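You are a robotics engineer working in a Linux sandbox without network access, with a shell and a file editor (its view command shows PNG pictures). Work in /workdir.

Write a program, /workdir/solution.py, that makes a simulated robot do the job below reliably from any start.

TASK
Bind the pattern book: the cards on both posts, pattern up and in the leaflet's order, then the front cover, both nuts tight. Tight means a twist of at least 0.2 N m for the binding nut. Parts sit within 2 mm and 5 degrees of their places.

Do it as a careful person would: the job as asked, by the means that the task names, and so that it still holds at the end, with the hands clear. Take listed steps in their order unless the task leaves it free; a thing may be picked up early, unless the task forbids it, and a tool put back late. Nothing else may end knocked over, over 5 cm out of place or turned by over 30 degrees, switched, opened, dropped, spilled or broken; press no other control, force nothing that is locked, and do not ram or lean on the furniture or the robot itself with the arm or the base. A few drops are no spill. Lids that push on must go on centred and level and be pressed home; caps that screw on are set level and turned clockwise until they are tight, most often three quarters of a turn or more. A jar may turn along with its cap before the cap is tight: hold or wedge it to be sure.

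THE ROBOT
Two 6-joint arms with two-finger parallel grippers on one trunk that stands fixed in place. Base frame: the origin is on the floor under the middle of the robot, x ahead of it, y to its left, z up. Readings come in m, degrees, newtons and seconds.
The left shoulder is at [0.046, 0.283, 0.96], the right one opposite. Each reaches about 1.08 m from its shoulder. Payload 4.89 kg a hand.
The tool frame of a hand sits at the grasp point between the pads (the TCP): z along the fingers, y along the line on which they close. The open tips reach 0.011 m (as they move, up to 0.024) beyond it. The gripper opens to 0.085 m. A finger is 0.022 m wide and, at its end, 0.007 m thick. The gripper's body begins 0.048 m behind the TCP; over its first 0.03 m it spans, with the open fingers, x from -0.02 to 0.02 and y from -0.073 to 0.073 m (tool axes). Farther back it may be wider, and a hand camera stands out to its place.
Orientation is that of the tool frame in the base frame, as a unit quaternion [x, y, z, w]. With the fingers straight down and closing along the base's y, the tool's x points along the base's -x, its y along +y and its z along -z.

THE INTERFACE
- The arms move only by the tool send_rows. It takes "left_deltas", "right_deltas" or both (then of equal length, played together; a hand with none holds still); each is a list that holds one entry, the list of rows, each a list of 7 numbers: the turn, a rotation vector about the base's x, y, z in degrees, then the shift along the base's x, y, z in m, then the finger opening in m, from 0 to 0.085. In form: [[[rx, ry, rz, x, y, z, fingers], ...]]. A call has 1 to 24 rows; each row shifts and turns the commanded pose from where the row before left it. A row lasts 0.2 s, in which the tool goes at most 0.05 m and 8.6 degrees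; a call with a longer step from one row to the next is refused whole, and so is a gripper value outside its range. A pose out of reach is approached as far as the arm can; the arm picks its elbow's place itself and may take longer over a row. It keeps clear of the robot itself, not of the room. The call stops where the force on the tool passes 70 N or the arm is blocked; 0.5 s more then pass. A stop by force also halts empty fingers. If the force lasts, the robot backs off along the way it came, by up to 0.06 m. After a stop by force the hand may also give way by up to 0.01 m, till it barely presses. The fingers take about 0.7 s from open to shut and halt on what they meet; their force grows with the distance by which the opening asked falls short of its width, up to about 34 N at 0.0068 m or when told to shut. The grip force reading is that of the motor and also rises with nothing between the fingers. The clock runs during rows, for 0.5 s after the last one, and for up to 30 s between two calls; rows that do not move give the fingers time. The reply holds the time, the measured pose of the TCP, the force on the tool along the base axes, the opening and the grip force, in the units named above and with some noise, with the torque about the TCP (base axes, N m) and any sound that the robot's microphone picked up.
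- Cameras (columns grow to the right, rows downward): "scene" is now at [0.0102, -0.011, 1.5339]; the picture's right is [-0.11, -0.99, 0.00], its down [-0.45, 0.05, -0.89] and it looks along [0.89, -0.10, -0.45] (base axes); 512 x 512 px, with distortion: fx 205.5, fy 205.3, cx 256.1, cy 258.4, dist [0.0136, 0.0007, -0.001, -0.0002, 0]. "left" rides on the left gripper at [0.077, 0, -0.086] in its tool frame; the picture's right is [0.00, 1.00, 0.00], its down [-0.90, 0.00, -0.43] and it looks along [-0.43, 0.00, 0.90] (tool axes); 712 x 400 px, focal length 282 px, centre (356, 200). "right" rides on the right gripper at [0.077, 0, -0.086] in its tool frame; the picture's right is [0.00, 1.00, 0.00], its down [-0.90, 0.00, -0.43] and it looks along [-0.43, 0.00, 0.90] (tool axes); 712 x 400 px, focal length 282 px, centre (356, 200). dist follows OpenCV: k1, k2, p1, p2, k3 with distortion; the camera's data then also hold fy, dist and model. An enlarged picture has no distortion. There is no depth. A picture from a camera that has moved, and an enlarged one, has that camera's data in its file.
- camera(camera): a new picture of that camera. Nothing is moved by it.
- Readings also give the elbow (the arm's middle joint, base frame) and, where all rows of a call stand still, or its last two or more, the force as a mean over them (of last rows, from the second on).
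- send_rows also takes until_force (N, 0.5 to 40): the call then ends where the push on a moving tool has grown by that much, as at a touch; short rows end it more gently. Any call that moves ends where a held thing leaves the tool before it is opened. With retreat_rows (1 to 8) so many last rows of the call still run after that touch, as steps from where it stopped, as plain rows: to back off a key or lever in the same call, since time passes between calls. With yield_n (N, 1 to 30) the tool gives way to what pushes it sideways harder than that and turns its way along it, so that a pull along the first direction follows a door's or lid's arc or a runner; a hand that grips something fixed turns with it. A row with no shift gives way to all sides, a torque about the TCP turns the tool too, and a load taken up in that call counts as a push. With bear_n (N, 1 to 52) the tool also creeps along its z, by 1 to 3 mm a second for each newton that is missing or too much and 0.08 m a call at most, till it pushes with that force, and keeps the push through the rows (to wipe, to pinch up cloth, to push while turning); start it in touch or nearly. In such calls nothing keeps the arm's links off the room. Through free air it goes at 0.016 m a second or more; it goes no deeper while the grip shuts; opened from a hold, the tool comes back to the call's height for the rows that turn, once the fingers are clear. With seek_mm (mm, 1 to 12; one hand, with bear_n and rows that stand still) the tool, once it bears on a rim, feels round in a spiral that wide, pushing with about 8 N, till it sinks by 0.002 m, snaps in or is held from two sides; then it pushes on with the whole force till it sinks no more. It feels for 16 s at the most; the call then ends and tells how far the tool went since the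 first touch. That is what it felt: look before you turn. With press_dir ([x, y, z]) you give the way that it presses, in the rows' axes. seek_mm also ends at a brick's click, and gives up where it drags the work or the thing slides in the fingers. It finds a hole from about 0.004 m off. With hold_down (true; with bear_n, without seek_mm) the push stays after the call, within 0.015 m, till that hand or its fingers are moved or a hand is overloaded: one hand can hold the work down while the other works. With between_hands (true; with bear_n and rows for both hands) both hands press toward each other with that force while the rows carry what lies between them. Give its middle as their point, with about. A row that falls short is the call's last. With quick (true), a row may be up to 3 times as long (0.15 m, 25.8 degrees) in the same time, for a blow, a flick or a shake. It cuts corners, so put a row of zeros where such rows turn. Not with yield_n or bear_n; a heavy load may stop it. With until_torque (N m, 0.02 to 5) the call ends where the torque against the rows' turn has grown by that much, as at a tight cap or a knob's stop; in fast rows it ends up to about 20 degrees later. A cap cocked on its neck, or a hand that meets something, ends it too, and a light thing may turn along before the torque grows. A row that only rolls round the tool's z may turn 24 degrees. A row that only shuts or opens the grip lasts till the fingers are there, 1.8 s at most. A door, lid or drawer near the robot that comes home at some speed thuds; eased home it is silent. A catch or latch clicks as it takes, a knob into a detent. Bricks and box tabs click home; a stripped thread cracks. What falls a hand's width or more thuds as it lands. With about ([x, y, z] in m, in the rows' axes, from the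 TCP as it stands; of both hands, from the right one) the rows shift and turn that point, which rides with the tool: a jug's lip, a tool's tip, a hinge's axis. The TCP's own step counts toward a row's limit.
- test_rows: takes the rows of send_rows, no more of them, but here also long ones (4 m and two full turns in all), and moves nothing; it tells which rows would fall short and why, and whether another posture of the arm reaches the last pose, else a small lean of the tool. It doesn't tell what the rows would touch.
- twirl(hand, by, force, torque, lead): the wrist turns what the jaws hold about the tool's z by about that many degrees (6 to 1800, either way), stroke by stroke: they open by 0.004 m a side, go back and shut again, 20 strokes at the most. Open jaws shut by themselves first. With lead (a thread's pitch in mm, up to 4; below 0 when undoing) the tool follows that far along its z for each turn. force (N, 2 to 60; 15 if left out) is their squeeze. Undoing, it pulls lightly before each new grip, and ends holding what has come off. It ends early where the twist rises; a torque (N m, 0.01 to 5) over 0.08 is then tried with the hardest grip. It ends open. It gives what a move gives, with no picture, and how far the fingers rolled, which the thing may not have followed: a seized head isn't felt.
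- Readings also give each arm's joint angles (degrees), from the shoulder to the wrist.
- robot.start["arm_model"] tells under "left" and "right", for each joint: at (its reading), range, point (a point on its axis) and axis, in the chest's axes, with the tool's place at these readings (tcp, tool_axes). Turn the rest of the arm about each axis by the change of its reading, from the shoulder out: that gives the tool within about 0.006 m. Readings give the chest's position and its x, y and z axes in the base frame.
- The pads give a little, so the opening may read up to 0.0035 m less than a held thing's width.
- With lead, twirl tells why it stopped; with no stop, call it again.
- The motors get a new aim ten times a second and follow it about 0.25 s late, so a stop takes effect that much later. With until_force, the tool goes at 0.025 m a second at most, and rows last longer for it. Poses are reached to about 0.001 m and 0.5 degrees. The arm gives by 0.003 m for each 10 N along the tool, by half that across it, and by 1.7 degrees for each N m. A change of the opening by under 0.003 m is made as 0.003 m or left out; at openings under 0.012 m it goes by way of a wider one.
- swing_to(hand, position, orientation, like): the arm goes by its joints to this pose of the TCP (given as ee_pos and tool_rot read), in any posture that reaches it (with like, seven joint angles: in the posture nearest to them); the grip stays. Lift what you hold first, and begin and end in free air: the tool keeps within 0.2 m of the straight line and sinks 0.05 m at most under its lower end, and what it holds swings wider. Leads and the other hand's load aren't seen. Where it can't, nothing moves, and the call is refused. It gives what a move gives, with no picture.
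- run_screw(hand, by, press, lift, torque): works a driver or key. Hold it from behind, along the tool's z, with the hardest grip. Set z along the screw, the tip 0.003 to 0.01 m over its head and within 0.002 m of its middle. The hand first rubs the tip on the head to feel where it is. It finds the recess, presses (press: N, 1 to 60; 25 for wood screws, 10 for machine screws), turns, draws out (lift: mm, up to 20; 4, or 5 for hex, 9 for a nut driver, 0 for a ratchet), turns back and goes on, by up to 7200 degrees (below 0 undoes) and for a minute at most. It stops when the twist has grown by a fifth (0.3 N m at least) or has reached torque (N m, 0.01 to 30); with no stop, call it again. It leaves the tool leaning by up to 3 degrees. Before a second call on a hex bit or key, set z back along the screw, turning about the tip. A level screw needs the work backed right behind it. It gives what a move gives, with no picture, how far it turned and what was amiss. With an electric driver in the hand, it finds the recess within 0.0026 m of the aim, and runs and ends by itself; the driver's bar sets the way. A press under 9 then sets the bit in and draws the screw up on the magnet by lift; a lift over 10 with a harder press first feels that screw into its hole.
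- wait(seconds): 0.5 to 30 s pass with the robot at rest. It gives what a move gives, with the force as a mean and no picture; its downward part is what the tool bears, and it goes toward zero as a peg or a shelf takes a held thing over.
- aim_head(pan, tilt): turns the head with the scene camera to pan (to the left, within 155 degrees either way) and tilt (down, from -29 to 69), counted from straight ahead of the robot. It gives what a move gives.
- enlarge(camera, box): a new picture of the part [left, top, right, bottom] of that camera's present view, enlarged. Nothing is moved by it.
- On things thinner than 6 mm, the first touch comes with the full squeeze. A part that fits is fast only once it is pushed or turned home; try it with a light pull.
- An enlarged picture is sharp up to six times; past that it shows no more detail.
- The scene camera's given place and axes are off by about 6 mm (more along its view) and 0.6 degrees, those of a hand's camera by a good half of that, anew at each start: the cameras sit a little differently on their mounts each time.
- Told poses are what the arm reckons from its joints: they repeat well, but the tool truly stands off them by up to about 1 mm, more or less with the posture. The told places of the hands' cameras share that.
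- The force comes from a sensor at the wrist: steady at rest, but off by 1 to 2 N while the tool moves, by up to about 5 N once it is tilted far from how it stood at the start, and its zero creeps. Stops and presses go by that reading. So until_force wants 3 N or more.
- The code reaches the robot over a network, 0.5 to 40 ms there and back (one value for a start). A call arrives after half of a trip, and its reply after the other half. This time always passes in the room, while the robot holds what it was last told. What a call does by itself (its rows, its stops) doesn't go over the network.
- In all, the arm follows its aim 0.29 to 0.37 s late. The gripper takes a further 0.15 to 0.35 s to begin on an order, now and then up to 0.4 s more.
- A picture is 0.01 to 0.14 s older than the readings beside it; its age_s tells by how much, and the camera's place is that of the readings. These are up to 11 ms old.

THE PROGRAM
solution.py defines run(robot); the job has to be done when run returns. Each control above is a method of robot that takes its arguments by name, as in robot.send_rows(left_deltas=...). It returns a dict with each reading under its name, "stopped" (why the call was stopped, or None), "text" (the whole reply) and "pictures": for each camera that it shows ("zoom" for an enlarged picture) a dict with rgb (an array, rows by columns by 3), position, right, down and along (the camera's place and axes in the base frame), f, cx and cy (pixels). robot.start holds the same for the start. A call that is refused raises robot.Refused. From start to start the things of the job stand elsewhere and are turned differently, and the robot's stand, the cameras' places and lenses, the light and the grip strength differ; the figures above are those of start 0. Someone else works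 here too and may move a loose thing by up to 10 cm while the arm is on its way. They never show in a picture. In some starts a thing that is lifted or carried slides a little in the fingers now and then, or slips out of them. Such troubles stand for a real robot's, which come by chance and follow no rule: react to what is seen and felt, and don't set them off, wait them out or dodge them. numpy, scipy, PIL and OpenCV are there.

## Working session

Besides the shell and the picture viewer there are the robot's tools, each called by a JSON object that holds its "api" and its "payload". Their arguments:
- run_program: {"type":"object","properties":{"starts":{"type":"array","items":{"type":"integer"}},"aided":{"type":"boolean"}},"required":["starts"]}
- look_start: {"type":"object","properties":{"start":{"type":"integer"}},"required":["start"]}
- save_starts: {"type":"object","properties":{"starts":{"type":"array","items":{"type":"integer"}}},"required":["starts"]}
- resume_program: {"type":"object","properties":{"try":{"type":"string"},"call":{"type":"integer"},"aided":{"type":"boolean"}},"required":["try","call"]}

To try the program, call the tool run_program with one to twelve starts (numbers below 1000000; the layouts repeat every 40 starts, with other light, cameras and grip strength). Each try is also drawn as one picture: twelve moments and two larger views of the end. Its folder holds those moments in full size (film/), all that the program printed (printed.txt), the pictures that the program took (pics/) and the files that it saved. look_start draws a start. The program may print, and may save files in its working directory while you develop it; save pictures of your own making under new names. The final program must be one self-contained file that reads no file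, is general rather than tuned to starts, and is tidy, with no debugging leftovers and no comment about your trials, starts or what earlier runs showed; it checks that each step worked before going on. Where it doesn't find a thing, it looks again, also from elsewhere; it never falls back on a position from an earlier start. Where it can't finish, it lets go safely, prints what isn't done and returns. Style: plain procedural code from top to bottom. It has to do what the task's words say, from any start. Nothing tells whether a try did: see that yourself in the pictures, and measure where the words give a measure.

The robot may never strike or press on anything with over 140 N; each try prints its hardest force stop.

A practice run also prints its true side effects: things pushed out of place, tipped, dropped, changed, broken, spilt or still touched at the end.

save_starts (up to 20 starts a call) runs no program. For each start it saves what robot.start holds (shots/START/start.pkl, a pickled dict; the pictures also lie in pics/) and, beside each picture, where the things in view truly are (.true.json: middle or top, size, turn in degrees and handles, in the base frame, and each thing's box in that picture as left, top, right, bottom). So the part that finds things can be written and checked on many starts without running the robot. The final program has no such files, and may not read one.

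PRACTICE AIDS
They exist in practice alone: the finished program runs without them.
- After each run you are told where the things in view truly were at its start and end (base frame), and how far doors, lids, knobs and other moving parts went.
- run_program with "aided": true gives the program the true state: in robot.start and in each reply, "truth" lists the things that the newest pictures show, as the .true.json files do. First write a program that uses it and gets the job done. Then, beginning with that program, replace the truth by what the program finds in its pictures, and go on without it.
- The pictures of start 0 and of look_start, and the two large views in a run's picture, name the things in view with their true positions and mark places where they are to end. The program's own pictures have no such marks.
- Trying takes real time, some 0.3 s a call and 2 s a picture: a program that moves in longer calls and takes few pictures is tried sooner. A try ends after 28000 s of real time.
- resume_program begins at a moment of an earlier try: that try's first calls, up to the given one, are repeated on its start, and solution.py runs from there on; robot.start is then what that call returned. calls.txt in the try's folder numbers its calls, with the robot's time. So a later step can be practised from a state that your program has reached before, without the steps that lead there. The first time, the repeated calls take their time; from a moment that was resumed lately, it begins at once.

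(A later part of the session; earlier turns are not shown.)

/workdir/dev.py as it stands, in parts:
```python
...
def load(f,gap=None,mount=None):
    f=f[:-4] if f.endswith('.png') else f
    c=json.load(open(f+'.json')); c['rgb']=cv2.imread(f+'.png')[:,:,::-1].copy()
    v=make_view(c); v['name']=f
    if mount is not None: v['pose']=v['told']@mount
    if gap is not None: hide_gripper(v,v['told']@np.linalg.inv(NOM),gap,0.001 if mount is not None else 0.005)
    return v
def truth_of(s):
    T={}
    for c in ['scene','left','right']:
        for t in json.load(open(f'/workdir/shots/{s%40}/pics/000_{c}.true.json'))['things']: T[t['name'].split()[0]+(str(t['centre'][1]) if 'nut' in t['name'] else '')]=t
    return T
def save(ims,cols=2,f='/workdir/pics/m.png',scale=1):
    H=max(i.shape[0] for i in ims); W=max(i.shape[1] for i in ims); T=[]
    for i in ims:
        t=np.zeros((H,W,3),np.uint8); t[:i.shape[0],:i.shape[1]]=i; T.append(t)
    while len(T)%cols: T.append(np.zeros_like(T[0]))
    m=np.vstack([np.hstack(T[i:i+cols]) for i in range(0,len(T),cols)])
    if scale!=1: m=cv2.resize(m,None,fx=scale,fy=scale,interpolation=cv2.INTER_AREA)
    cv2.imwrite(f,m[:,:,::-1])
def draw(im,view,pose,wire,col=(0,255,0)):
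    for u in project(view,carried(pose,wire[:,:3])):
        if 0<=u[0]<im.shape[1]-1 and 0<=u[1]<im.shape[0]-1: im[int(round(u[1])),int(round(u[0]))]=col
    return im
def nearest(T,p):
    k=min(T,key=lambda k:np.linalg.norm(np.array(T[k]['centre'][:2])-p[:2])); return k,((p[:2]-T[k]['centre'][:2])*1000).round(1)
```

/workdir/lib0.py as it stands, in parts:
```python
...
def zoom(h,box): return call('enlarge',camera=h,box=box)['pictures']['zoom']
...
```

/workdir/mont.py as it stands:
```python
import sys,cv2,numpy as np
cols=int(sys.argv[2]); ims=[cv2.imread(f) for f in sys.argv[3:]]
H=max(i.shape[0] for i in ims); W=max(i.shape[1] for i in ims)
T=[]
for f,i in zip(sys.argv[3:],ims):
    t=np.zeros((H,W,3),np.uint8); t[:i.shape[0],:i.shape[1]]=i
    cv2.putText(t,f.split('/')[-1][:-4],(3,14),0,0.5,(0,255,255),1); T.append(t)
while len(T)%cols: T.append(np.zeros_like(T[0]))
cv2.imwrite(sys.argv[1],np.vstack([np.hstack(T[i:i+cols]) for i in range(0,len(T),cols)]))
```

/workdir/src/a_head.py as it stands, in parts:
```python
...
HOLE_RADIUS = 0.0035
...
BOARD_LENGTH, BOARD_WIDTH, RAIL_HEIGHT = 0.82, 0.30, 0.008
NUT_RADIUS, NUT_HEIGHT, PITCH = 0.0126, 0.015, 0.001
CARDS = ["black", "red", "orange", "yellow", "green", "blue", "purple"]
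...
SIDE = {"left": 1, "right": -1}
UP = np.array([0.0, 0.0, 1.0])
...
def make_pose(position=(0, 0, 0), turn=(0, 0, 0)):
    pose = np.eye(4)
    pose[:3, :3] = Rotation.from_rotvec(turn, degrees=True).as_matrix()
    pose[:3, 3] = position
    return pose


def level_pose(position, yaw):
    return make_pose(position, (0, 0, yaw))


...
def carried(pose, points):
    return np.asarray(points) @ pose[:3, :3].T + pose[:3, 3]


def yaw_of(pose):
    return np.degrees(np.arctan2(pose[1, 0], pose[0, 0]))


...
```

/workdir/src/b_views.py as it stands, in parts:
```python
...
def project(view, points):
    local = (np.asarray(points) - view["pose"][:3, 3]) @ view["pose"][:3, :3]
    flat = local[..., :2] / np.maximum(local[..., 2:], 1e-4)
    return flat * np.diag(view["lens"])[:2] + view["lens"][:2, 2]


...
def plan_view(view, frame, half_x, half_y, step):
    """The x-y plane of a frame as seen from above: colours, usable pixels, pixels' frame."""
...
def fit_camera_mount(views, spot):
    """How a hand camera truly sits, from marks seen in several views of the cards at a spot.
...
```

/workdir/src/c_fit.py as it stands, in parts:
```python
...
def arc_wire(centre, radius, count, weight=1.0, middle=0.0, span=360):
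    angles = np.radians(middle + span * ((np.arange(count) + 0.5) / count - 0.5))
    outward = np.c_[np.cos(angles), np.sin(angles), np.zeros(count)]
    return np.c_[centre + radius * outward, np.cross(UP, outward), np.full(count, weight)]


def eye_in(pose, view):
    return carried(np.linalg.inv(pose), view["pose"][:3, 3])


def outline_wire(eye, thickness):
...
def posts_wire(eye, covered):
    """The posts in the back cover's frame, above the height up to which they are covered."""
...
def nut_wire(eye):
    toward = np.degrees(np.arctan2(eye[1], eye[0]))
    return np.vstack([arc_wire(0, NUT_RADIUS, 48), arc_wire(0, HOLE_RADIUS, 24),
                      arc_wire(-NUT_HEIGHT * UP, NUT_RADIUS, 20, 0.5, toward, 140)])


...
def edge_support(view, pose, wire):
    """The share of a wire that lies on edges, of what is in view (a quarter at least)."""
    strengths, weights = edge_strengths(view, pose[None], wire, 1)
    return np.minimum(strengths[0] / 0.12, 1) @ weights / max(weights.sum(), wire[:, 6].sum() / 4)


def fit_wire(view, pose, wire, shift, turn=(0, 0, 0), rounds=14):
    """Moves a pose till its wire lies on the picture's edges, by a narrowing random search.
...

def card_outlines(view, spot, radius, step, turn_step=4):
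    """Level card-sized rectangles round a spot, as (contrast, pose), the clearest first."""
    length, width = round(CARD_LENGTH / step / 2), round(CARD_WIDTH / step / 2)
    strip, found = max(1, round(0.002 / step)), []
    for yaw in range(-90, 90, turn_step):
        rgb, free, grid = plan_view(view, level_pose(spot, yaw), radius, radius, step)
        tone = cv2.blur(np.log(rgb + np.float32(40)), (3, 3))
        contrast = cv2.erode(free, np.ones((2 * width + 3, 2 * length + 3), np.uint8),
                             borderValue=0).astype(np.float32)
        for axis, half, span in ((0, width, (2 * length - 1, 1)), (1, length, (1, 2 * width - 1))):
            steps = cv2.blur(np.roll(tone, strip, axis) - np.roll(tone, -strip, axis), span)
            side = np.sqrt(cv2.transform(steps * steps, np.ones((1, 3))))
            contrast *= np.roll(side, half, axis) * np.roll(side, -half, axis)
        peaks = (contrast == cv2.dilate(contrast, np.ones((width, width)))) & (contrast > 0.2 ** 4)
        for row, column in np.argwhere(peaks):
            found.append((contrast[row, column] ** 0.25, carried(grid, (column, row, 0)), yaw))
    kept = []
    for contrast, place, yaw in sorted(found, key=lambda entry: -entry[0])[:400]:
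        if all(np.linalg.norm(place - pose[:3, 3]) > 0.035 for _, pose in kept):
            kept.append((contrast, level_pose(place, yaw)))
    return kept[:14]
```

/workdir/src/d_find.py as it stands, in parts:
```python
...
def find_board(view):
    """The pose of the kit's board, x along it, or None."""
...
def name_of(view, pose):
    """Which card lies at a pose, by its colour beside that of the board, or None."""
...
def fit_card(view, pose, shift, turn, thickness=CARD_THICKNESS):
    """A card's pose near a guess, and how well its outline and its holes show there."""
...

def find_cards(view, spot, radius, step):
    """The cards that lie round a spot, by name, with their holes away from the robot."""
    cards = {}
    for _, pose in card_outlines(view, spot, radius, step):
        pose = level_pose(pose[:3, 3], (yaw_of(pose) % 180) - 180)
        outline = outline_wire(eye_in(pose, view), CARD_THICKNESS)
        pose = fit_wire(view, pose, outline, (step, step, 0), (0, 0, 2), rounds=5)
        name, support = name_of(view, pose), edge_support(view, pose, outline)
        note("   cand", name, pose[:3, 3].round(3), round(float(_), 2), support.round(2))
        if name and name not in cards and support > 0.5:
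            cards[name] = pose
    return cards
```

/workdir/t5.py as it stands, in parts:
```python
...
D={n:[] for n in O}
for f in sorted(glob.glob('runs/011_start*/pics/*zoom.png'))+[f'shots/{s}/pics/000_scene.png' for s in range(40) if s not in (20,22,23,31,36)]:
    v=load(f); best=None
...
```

```bash
cd /workdir && python3 - <<'E'
s=open('src/c_fit.py').read()
a=s.index('def card_outlines')
s=s[:a]+'''def tones_of(rgb):
    """Lightness and two colour differences, which count for more than light and shade."""
    opposed = np.array([[0.4, 0.4, 0.4], [1.6, -1.6, 0], [0.8, 0.8, -1.6]])
    return cv2.blur(cv2.transform(np.log(rgb + np.float32(30)), opposed), (3, 3))


def clearest(found, apart, count):
    kept = []
    for contrast, place, yaw in sorted(found, key=lambda entry: -entry[0]):
        if len(kept) < count and all(np.linalg.norm(place - pose[:3, 3]) > apart for pose in kept):
            kept.append(level_pose(place, yaw))
    return kept


def card_outlines(view, spot, radius, step):
    """Poses of level card-sized rectangles round a spot, the clearest first."""
    length, width = round(CARD_LENGTH / step / 2), round(CARD_WIDTH / step / 2)
    found = []
    for yaw in range(-178, 0, 4):
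        rgb, free, grid = plan_view(view, level_pose(spot, yaw), radius, radius, step)
        tones, faintness = tones_of(rgb), 0
        for axis, half, span in ((0, width, (2 * length - 1, 1)), (1, length, (1, 2 * width - 1))):
            steps = cv2.blur(np.roll(tones, 1, axis) - np.roll(tones, -1, axis), span)
            faint = 1 / np.sqrt(cv2.transform(steps * steps, np.ones((1, 3))) + 1e-6)
            faintness = faintness + np.roll(faint, half, axis) + np.roll(faint, -half, axis)
        whole = np.ones((2 * width + 3, 2 * length + 3), np.uint8)
        contrast = cv2.erode(free, whole, borderValue=0) * 4 / faintness
        peaks = (contrast == cv2.dilate(contrast, np.ones((width, width)))) & (contrast > 0.15)
        found += [(contrast[row, column], carried(grid, (column, row, 0)), yaw)
                  for row, column in np.argwhere(peaks)]
    return clearest(found, 0.035, 20)
'''
open('src/c_fit.py','w').write(s)
s=open('src/d_find.py').read()
a=s.index('def find_cards')
s=s[:a]+'''def find_cards(view, spot, radius, step):
    """The poses of the cards that lie round a spot, by name, if their holes face ahead."""
    cards = {}
    for pose in card_outlines(view, spot, radius, step):
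        name = name_of(view, pose)
        if name and name not in cards:
            outline = outline_wire(eye_in(pose, view), CARD_THICKNESS)
            pose = fit_wire(view, pose, outline, (step, step, 0), (0, 0, 2), rounds=5)
            note("   cand", name, pose[:3, 3].round(3), 0, edge_support(view, pose, outline).round(2))
            if edge_support(view, pose, outline) > 0.65:
                cards[name] = pose
    return cards
'''
open('src/d_find.py','w').write(s)
E
cat > t4.py <<'E'
from dev import *
N=[]
def note(*a): N.append(a)
import dev; dev.note=note
for f in sorted(glob.glob('runs/011_start*/pics/*zoom.png')+glob.glob('runs/008_start*/pics/*zoom.png')):
    s=int(re.search(r'start(\d+)',f)[1]); T=truth_of(s); v=load(f); b=find_board(v); N.clear()
    T['back']={'centre':np.array(T['black']['centre'])+[0.07,0.165,0]}; T.pop('kit',0)
    if b is None: b=find_board(load(f.replace('006_z','005_z').replace('007_z','006_z')))
    t=time.time(); C=find_cards(v,b[:3,3]+0.011*UP,0.48,0.003)
    print(s,round(v['lens'][0,0]),round(time.time()-t,1),len(C),[(n[:3],nearest(T,p[:3,3])[0][:3],int(np.linalg.norm(nearest(T,p[:3,3])[1]))) for n,p in C.items() if n[:3]!=nearest(T,p[:3,3])[0][:3] or 0],' '.join(f"{(a[1] or '-')[:3]}:{a[4]:.2f}" for a in N if 'cand' in a[0]))
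E
python3 t4.py | sed 's/np.float[0-9]*//g; s/array//'
```

```text
0 413 1.4 9 [] blu:0.95 pur:0.93 red:0.89 gre:0.93 fro:0.94 ora:0.91 bac:0.89 bla:0.89 yel:0.89
0 810 1.1 7 [] pur:0.95 red:0.97 gre:0.94 yel:0.94 bla:0.95 bac:0.93 fro:0.64 ora:0.65 ora:0.64 ora:0.89
16 485 1.2 9 [] blu:0.94 pur:0.96 gre:0.91 red:0.93 fro:0.96 bac:0.91 ora:0.87 bla:0.92 yel:0.71
16 952 1.7 5 [] blu:0.95 bla:0.96 yel:0.88 bac:0.89 ora:0.64 fro:0.72 red:0.58 ora:0.63 ora:0.56 red:0.64 ora:0.63 ora:0.60 ora:0.50
21 377 1.2 9 [] blu:0.93 pur:0.93 fro:0.90 gre:0.90 red:0.90 ora:0.90 bac:0.91 bla:0.85 yel:0.85
21 738 1.3 8 [('fro', 'red', 79)] pur:0.95 red:0.96 gre:0.93 ora:0.95 bla:0.95 bac:0.92 yel:0.93 fro:0.67
3 447 1.1 8 [] blu:0.94 pur:0.94 red:0.94 gre:0.94 fro:0.96 bac:0.90 bla:0.92 ora:0.91
3 877 1.6 5 [] gre:0.94 red:0.97 bla:0.96 bac:0.91 yel:0.93 ora:0.65 ora:0.61 ora:0.60 blu:0.50
0 304 1.3 8 [] blu:0.93 red:0.89 pur:0.92 fro:0.91 gre:0.87 bac:0.88 bla:0.85 ora:0.86
12 304 1.2 8 [] blu:0.93 fro:0.94 pur:0.93 gre:0.90 red:0.85 bac:0.87 bla:0.81 ora:0.79
16 304 1.2 9 [('yel', 'ora', 18), ('ora', 'yel', 398)] blu:0.94 fro:0.92 pur:0.92 gre:0.88 red:0.83 bac:0.85 yel:0.75 bla:0.82 ora:0.62 ora:0.68
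19 304 1.1 8 [] blu:0.93 red:0.90 pur:0.93 fro:0.92 gre:0.91 bac:0.85 bla:0.84 ora:0.84
21 304 1.1 8 [] blu:0.93 fro:0.87 pur:0.93 gre:0.89 red:0.86 ora:0.82 bac:0.90 bla:0.83
35 304 1.2 9 [] blu:0.93 pur:0.93 fro:0.89 red:0.89 gre:0.84 ora:0.93 bac:0.89 bla:0.85 yel:0.87
```

```bash
cd /workdir && sed -i 's/outline) > 0.65/outline) > 0.75/' src/d_find.py && cat > t4.py <<'E'
from dev import *
N=[]
def note(*a): N.append(a)
import dev; dev.note=note
for s in (0,16,21,19,12,35):
    T=truth_of(s); c=np.array(T['black']['centre'])+[0.05,0.165,0]
    T['back']={'centre':c+[0.02,0,0]}; T.pop('kit',0)
    for h in SIDE:
        fs=sorted(glob.glob(f'runs/011_start{s}/pics/*_{h}.png'))[1:]
        m,z=fit_camera_mount([load(f,0.085) for f in fs],c+[0,SIDE[h]*0.2,0.0])
        out=[]
        for i,f in enumerate(fs):
            v=load(f,0.085,m); N.clear()
            C=find_cards(v,[c[0],c[1]+SIDE[h]*0.18,z],0.28,0.002)
            for n,p in C.items():
                q,a,b=fit_card(v,p,(0.001,0.001,0),(0,0,1)); q2,a2,b2=fit_card(v,p@make_pose(turn=(0,0,180)),(0.001,0.001,0),(0,0,1))
                k,e=nearest(T,q[:3,3]); out.append(f"{i}{n[:3]}{'' if k[:3]==n[:3] else '!!'}({e[0]:.1f},{e[1]:.1f}|{a*10:.0f} {b*10:.0f}/{b2*10:.0f})")
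        print(s,h,' '.join(out))
E
python3 t4.py
```

```text
0 left 0gre(-0.7,-0.1|10 6/1) 0red(-0.7,-0.0|9 6/2) 0bac(-1.4,0.7|9 5/1) 1pur(0.1,0.1|10 8/5) 1red(-0.3,-0.6|10 7/2) 1gre(-1.1,-0.5|10 8/1) 1ora(-0.9,-29.9|8 2/2) 2gre(-0.8,0.0|10 8/1) 2bac(-0.3,-1.5|9 6/0) 3pur(-0.2,0.5|10 8/3) 3ora(-0.8,0.9|10 9/2) 3gre(-1.1,0.1|9 7/1) 3red(-0.7,0.0|10 8/1) 3bac(-1.0,-1.8|9 7/0)
0 right 0bla(-1.4,2.1|10 5/1) 0yel(-1.1,2.2|10 10/1) 0bac(-2.0,1.0|9 5/0) 1blu(-1.6,2.1|10 9/5) 1yel(-0.9,1.4|10 10/1) 1bla(-0.8,1.3|10 9/1) 2bla(-1.0,1.2|10 8/1) 2bac(0.1,2.3|9 6/0) 3blu(-1.0,1.2|10 9/4) 3yel(-1.0,1.2|10 10/1) 3bla(-1.8,1.0|10 9/1) 3fro(-1.1,0.9|10 9/3) 3bac(-0.5,3.0|9 7/0) 4bla(-0.2,1.8|10 9/1)
16 left 0gre(-0.5,-0.5|10 7/1) 0red(-0.7,-0.3|9 8/2) 0bac(-0.9,1.4|9 6/0) 1pur(-1.4,-0.6|10 9/5) 1red(-1.1,-0.3|10 8/2) 1gre(-0.9,-0.3|10 9/1) 1ora(-1.0,-0.5|10 10/2) 2gre(-0.8,-0.5|10 8/1) 2bac(-0.3,-1.4|9 6/0) 3pur(-0.8,-0.6|10 9/3) 3ora(-0.9,-0.5|10 9/2) 3gre(-0.9,-0.5|10 7/1) 3red(-0.8,-0.3|10 7/2) 3bac(-0.6,-1.2|9 7/0) 4red(-0.8,-0.5|10 9/1) 4gre(-0.6,-0.2|10 9/1)
16 right 0bla(-0.2,-0.2|10 8/1) 0yel(-0.4,0.8|10 10/1) 0bac(-0.2,0.3|9 5/0) 1blu(-1.0,1.0|10 9/5) 1yel(-0.4,0.8|10 10/1) 1bla(-0.5,1.2|10 9/1) 1bac(0.3,-14.4|8 0/0) 2bla(-1.0,1.1|9 9/1) 2bac(0.4,1.1|9 6/0) 3blu(-0.9,0.7|10 9/4) 3yel(-0.3,0.9|10 10/1) 3bla(-0.7,0.8|9 9/1) 3fro(-0.9,0.7|10 8/3) 3bac(0.3,1.0|9 6/0) 4yel(-0.5,0.9|10 10/1) 4bla(-0.4,1.3|10 9/1)
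21 left 0gre(0.8,-0.6|10 8/1) 0red(0.8,-0.5|9 8/1) 0bac(0.2,1.4|9 6/0) 1pur(0.9,-0.4|10 9/4) 1red(0.7,-0.4|10 8/1) 1gre(0.5,-0.2|10 8/1) 1ora(0.8,-0.3|10 10/2) 1bac(0.9,15.4|8 1/0) 2gre(0.5,-0.2|10 8/1) 2bac(0.9,-1.1|9 7/0) 3pur(1.0,-0.4|10 9/4) 3ora(0.6,-0.1|10 10/2) 3gre(0.4,-0.3|10 7/1) 3red(0.5,-0.3|10 7/1) 3bac(0.7,-1.1|9 7/0) 4gre(0.9,-0.3|10 10/2) 4red(0.6,-0.4|10 8/1)
21 right 0bla(-0.8,-0.6|10 5/1) 0yel(-0.9,0.2|10 10/2) 0bac(-1.5,-0.8|9 5/0) 1blu(-0.4,0.1|10 9/5) 1yel(-0.5,0.4|10 10/1) 1bla(-1.0,0.2|10 9/1) 2bla(-1.5,0.0|10 9/1) 2bac(-0.5,1.5|9 6/0) 3blu(-0.6,-0.2|10 10/4) 3yel(-0.8,0.3|10 10/1) 3bla(-1.3,-0.2|10 9/1) 3fro(-0.9,-0.6|10 8/3) 3bac(-0.8,1.6|9 7/0) 4bla(-0.6,-17.9|8 3/2)
19 left 0gre(0.2,0.3|10 6/2) 0red(-0.4,0.4|9 6/2) 0bac(-0.1,1.2|8 5/0) 1pur(-0.1,-0.2|10 8/4) 1red(-0.0,-0.2|10 6/3) 1gre(-0.3,-0.2|10 8/1) 1ora(-0.4,-0.3|10 9/2) 2gre(-0.2,-0.3|9 7/1) 2bac(0.7,-1.2|9 6/1) 3pur(-0.1,-0.4|10 8/2) 3ora(-0.3,-0.1|10 9/3) 3gre(-2.1,-0.1|9 5/1) 3red(-0.1,-0.0|10 8/2) 3bac(0.6,-0.8|9 6/0) 4red(-0.2,-0.5|10 8/2) 4gre(-0.1,-0.4|9 8/1)
19 right 0bla(0.4,-0.3|10 6/1) 0bac(-0.4,-1.7|9 5/0) 0yel(0.1,0.3|10 10/1) 1blu(0.3,0.5|10 9/5) 1yel(0.2,0.1|10 10/1) 1bla(0.3,-0.0|10 9/1) 2bla(-0.5,-0.1|9 9/1) 2bac(0.3,0.2|9 6/0) 3blu(0.3,0.2|10 10/4) 3yel(0.2,0.1|10 10/1) 3bla(-0.1,-0.2|10 9/1) 3fro(0.4,-0.1|10 10/3) 3bac(0.1,0.2|9 7/1) 4bla(0.5,0.0|10 9/2)
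12 left 0gre(0.2,0.0|10 6/1) 0red(0.1,0.0|9 6/2) 0bac(-1.2,-0.0|9 5/0) 1pur(0.9,-0.6|10 8/5) 1red(0.6,-1.6|10 7/1) 1gre(-0.0,-1.2|10 9/1) 1ora(0.3,-30.6|8 2/2) 2gre(-0.1,-0.2|10 8/1) 2bac(0.3,-1.7|9 6/1) 3pur(0.9,-0.1|10 8/3) 3ora(0.3,0.5|10 9/2) 3gre(-0.4,0.0|9 7/2) 3red(0.0,-0.5|10 7/2) 3bac(-0.4,-1.7|9 8/0) 4gre(0.3,-0.1|10 9/1)
12 right 0bla(-2.1,-1.1|10 7/1) 0yel(-1.5,0.2|10 10/1) 0bac(-2.5,0.9|9 5/0) 1blu(-1.5,-1.1|10 9/4) 1yel(-1.5,-30.3|8 2/1) 1bla(-2.6,0.1|10 9/1) 2bla(-2.6,-0.7|9 10/1) 2bac(-1.4,2.9|9 6/0) 3blu(-1.2,-1.9|10 9/4) 3yel(-1.5,-0.1|10 10/1) 3bla(-2.8,-0.7|9 10/1) 3bac(-2.4,2.5|9 7/0) 3fro(-2.1,-2.5|10 9/3) 4bla(-2.3,0.6|10 8/1) 4yel(-1.4,0.9|9 7/1)
35 left 0gre(-0.0,-0.5|10 6/2) 0red(-0.7,-0.6|9 6/2) 0bac(-0.8,0.3|9 5/0) 1pur(-0.1,-1.1|10 8/4) 1red(-0.3,-0.9|10 7/1) 1gre(-0.3,-0.7|10 8/1) 1ora(-0.1,-0.9|10 9/2) 1fro!!(0.2,14.7|8 1/0) 2gre(-0.3,-0.5|10 8/1) 2bac(-0.0,-0.8|9 6/0) 3pur(-0.2,-1.0|10 7/3) 3ora(-0.2,-0.7|10 9/3) 3gre(-0.5,-0.4|9 6/1) 3red(-0.6,-0.7|10 6/2) 3bac(-0.3,-1.1|9 6/0) 4red(-0.4,-0.9|10 8/1) 4gre(0.2,-0.7|10 9/1)
35 right 0bla(-0.3,-0.1|10 6/1) 0yel(-0.4,1.2|10 10/2) 0bac(-1.0,-1.0|9 5/0) 1blu(-0.3,0.8|10 9/5) 1yel(-0.6,0.9|10 10/1) 1bla(-0.5,0.8|10 9/1) 2bla(-0.9,0.7|10 9/1) 2bac(-0.3,1.9|9 7/0) 3blu(0.1,0.4|10 10/4) 3yel(-0.3,0.9|10 10/1) 3bla(-0.8,0.7|10 9/1) 3fro(-0.2,0.1|10 8/3) 3bac(-0.4,2.1|9 8/0) 4bla(-0.3,0.9|10 8/1) 4yel(-0.3,1.1|10 10/1)
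```

```bash
cd /workdir && ls runs/005_start1/pics runs/006_start1/pics | grep png | tr '\n' ' '; ls runs/009_start0/pics | grep png | tr '\n' ' '; python3 mont.py pics/m.png 3 $(ls runs/005_start1/pics/*.png | tail -6) $(ls runs/006_start1/pics/*.png | tail -6)
```

```text
000_left.png 000_right.png 000_scene.png 003_right.png 015_zoom.png 018_zoom.png 021_right.png 022_zoom.png 025_right.png 026_zoom.png 029_right.png 032_right.png 000_left.png 000_right.png 000_scene.png 155_left.png 163_zoom.png 170_zoom.png 172_zoom.png 175_zoom.png 178_zoom.png 181_zoom.png 000_left.png 000_right.png 000_scene.png 004_zoom.png 007_right.png 030_left.png 055_right.png 074_right.png 094_right.png 116_left.png 141_left.png 162_right.png 184_left.png 200_zoom.png 347_zoom.png 352_right.png 366_zoom.png 518_zoom.png 
```

View /workdir/pics/m.png

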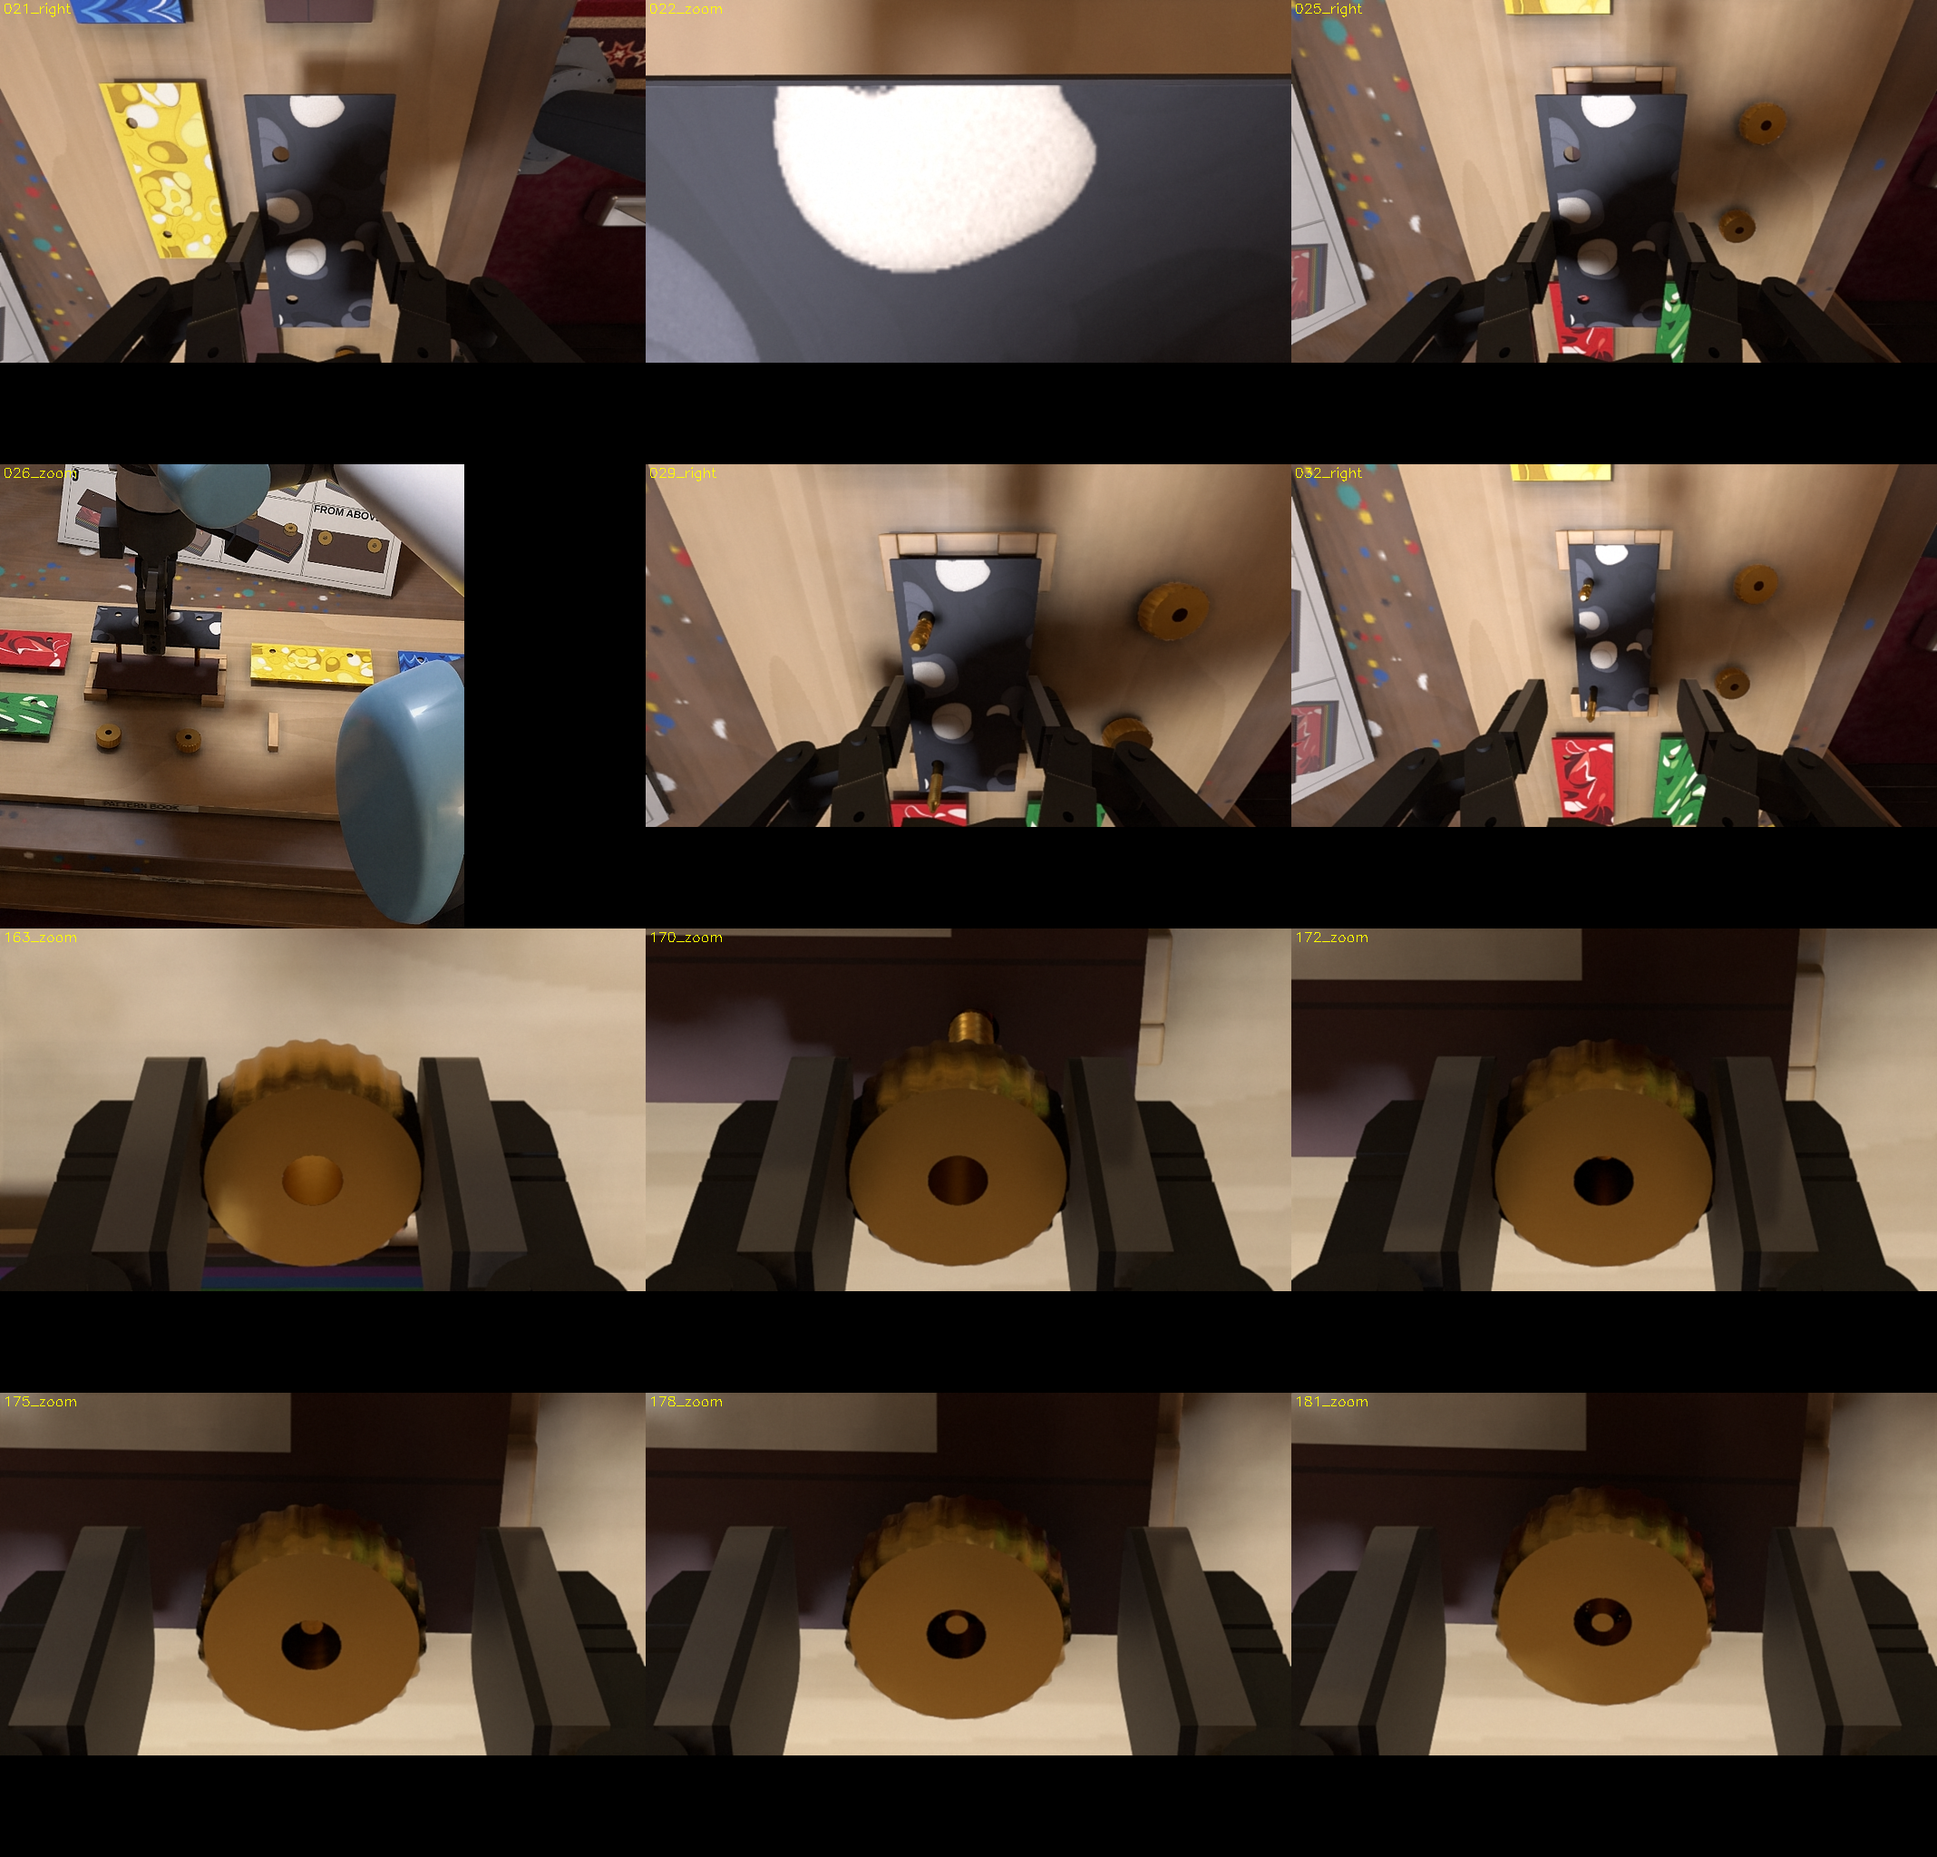

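```bash
cd /workdir && sed -i 's/NUT_RADIUS, NUT_HEIGHT, PITCH = 0.0126/NUT_RADIUS, NUT_HEIGHT, PITCH = 0.0125/' src/a_head.py && cat >> src/c_fit.py <<'E'


def nut_outlines(view, spot, radius, step):
    """Poses of nut-sized patches round a spot that are yellower than their surroundings."""
    rgb, free, grid = plan_view(view, make_pose(spot), radius, radius, step)
    half = round(0.022 / step)
    apart = np.hypot(*np.mgrid[-half:half + 1, -half:half + 1]) * step
    face, around = (apart > 0.005) & (apart < NUT_RADIUS), (apart > 0.016) & (apart < 0.022)
    contrast = cv2.filter2D(tones_of(rgb)[..., 2], -1, face / face.sum() - around / around.sum())
    contrast *= cv2.erode(free, face.astype(np.uint8))
    peaks = (contrast == cv2.dilate(contrast, np.ones((half, half)))) & (contrast > 0.15)
    return clearest([(contrast[row, column], carried(grid, (column, row, 0)), 0)
                     for row, column in np.argwhere(peaks)], 0.02, 12)
E
cat >> src/d_find.py <<'E'


def fit_nut(view, pose, shift, turn=(0, 0, 0)):
    """A nut's pose near a guess, or None if its rim and bore don't show there."""
    wire = nut_wire(eye_in(pose, view))
    pose = fit_wire(view, pose, wire, shift, turn)
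    rim, bore = (edge_support(view, pose, arc_wire(0, r, 40)) for r in (NUT_RADIUS, HOLE_RADIUS))
    note("   nut", pose[:3, 3].round(4), rim.round(2), bore.round(2))
    return pose if rim > 0.55 and bore > 0.55 else None


def find_nuts(view, spot, radius):
    fits = [fit_nut(view, pose, (0.003, 0.003, 0.001))
            for pose in nut_outlines(view, spot, radius, 0.0015)]
    return [pose for pose in fits if pose is not None]


def fit_book(view, book, level, shift, turn):
    """The back cover's pose near a guess, by its posts and the stack that is so high on it."""
    eye = eye_in(book, view)
    posts, top = posts_wire(eye, level), outline_wire(eye - level * UP, 0)
    top[:, 2], top[:, 6] = level, 0.2
    book = fit_wire(view, book, np.vstack([posts, top]), shift, (0, 0, turn))
    note("   book", book[:3, 3].round(4), round(yaw_of(book), 2), edge_support(view, book, posts).round(2))
    return book if edge_support(view, book, posts) > 0.45 else None
E
cat > t4.py <<'E'
from dev import *
N=[]
def note(*a): N.append(a)
import dev; dev.note=note
print(json.load(open('runs/006_start1/pics/163_zoom.json')), json.load(open('runs/006_start1/pics/155_left.json')))
print(min(np.linalg.norm(np.subtract(*[t['centre'] for k,t in truth_of(s).items() if 'bind' in k][:2])) for s in range(40)))
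ims=[]
for s in (0,16,21,19,12,35):
    T=truth_of(s); c=np.array(T['black']['centre'])+[0.05,0.165,0]
    T['back']={'centre':c+[0.02,0,0]}; T.pop('kit',0)
    for h in SIDE:
        fs=sorted(glob.glob(f'runs/011_start{s}/pics/*_{h}.png'))[1:]
        m,z=fit_camera_mount([load(f,0.085) for f in fs],c+[0,SIDE[h]*0.2,0.0])
        out=[]
        for i,f in enumerate(fs):
            v=load(f,0.085,m); N.clear()
            for q in find_nuts(v,[c[0],c[1]+SIDE[h]*0.1,z+0.004],0.3):
                k,e=nearest(T,q[:3,3]); a=[a for a in N if np.allclose(a[1],q[:3,3],atol=1e-4)][0]
                out.append(f"{i}{'' if k[:3]=='bin' else '!!'}({e[0]:.1f},{e[1]:.1f},{(q[2,3]-z-.004)*1000:.1f}|{a[2]*10:.0f} {a[3]*10:.0f})")
            if i==2:
                b=fit_book(v,level_pose([c[0]+0.021,c[1]-0.002,z+0.001],-89),0,(0.002,0.002,0.001),1)
                out.append(f"BOOK{((N[-1][1]-[c[0]+.02,c[1],z+.001])*1000).round(1)}{N[-1][2]:.1f}|{N[-1][3]}")
                if b is not None:
                    u=project(v,carried(b,[0,0.016,0.02])); k=4
                    w=dict(v); w['lens']=np.array([[k,0,200-k*u[0]],[0,k,150-k*u[1]],[0,0,1]])@v['lens']
                    im=cv2.warpAffine(v['rgb'],np.array([[k,0,200-k*u[0]],[0,k,150-k*u[1]]]),(400,300),flags=cv2.INTER_CUBIC)
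                    ims.append(draw(im,w,b,posts_wire(eye_in(b,v),0)[::2]))
        print(s,h,' '.join(out))
save(ims,4)
E
python3 t4.py
```

```text
{'position': [0.6284, 0.1206, 0.9298], 'right': [0.0053, 1.0, -0.001], 'down': [0.9038, -0.0043, 0.4278], 'along': [0.4278, -0.0032, -0.9038], 'f': 1254.5, 'cx': 356.0, 'cy': 44.4, 'age_s': 0.021} {'position': [0.6293, 0.1207, 0.9361], 'right': [-0.0044, 1.0, -0.0004], 'down': [0.9036, 0.0041, 0.4283], 'along': [0.4283, 0.0015, -0.9036], 'f': 282.3, 'cx': 356.0, 'cy': 200.0, 'age_s': 0.02}Traceback (most recent call last):
  File "/workdir/t4.py", line 6, in <module>
    print(min(np.linalg.norm(np.subtract(*[t['centre'] for k,t in truth_of(s).items() if 'bind' in k][:2])) for s in range(40)))
          ~~~^^^^^^^^^^^^^^^^^^^^^^^^^^^^^^^^^^^^^^^^^^^^^^^^^^^^^^^^^^^^^^^^^^^^^^^^^^^^^^^^^^^^^^^^^^^^^^^^^^^^^^^^^^^^^^^^^^
  File "/workdir/t4.py", line 6, in <genexpr>
    print(min(np.linalg.norm(np.subtract(*[t['centre'] for k,t in truth_of(s).items() if 'bind' in k][:2])) for s in range(40)))
                             ~~~~~~~~~~~^^^^^^^^^^^^^^^^^^^^^^^^^^^^^^^^^^^^^^^^^^^^^^^^^^^^^^^^^^^^^^^^^^
TypeError: subtract() takes from 2 to 3 positional arguments but 1 were given
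```

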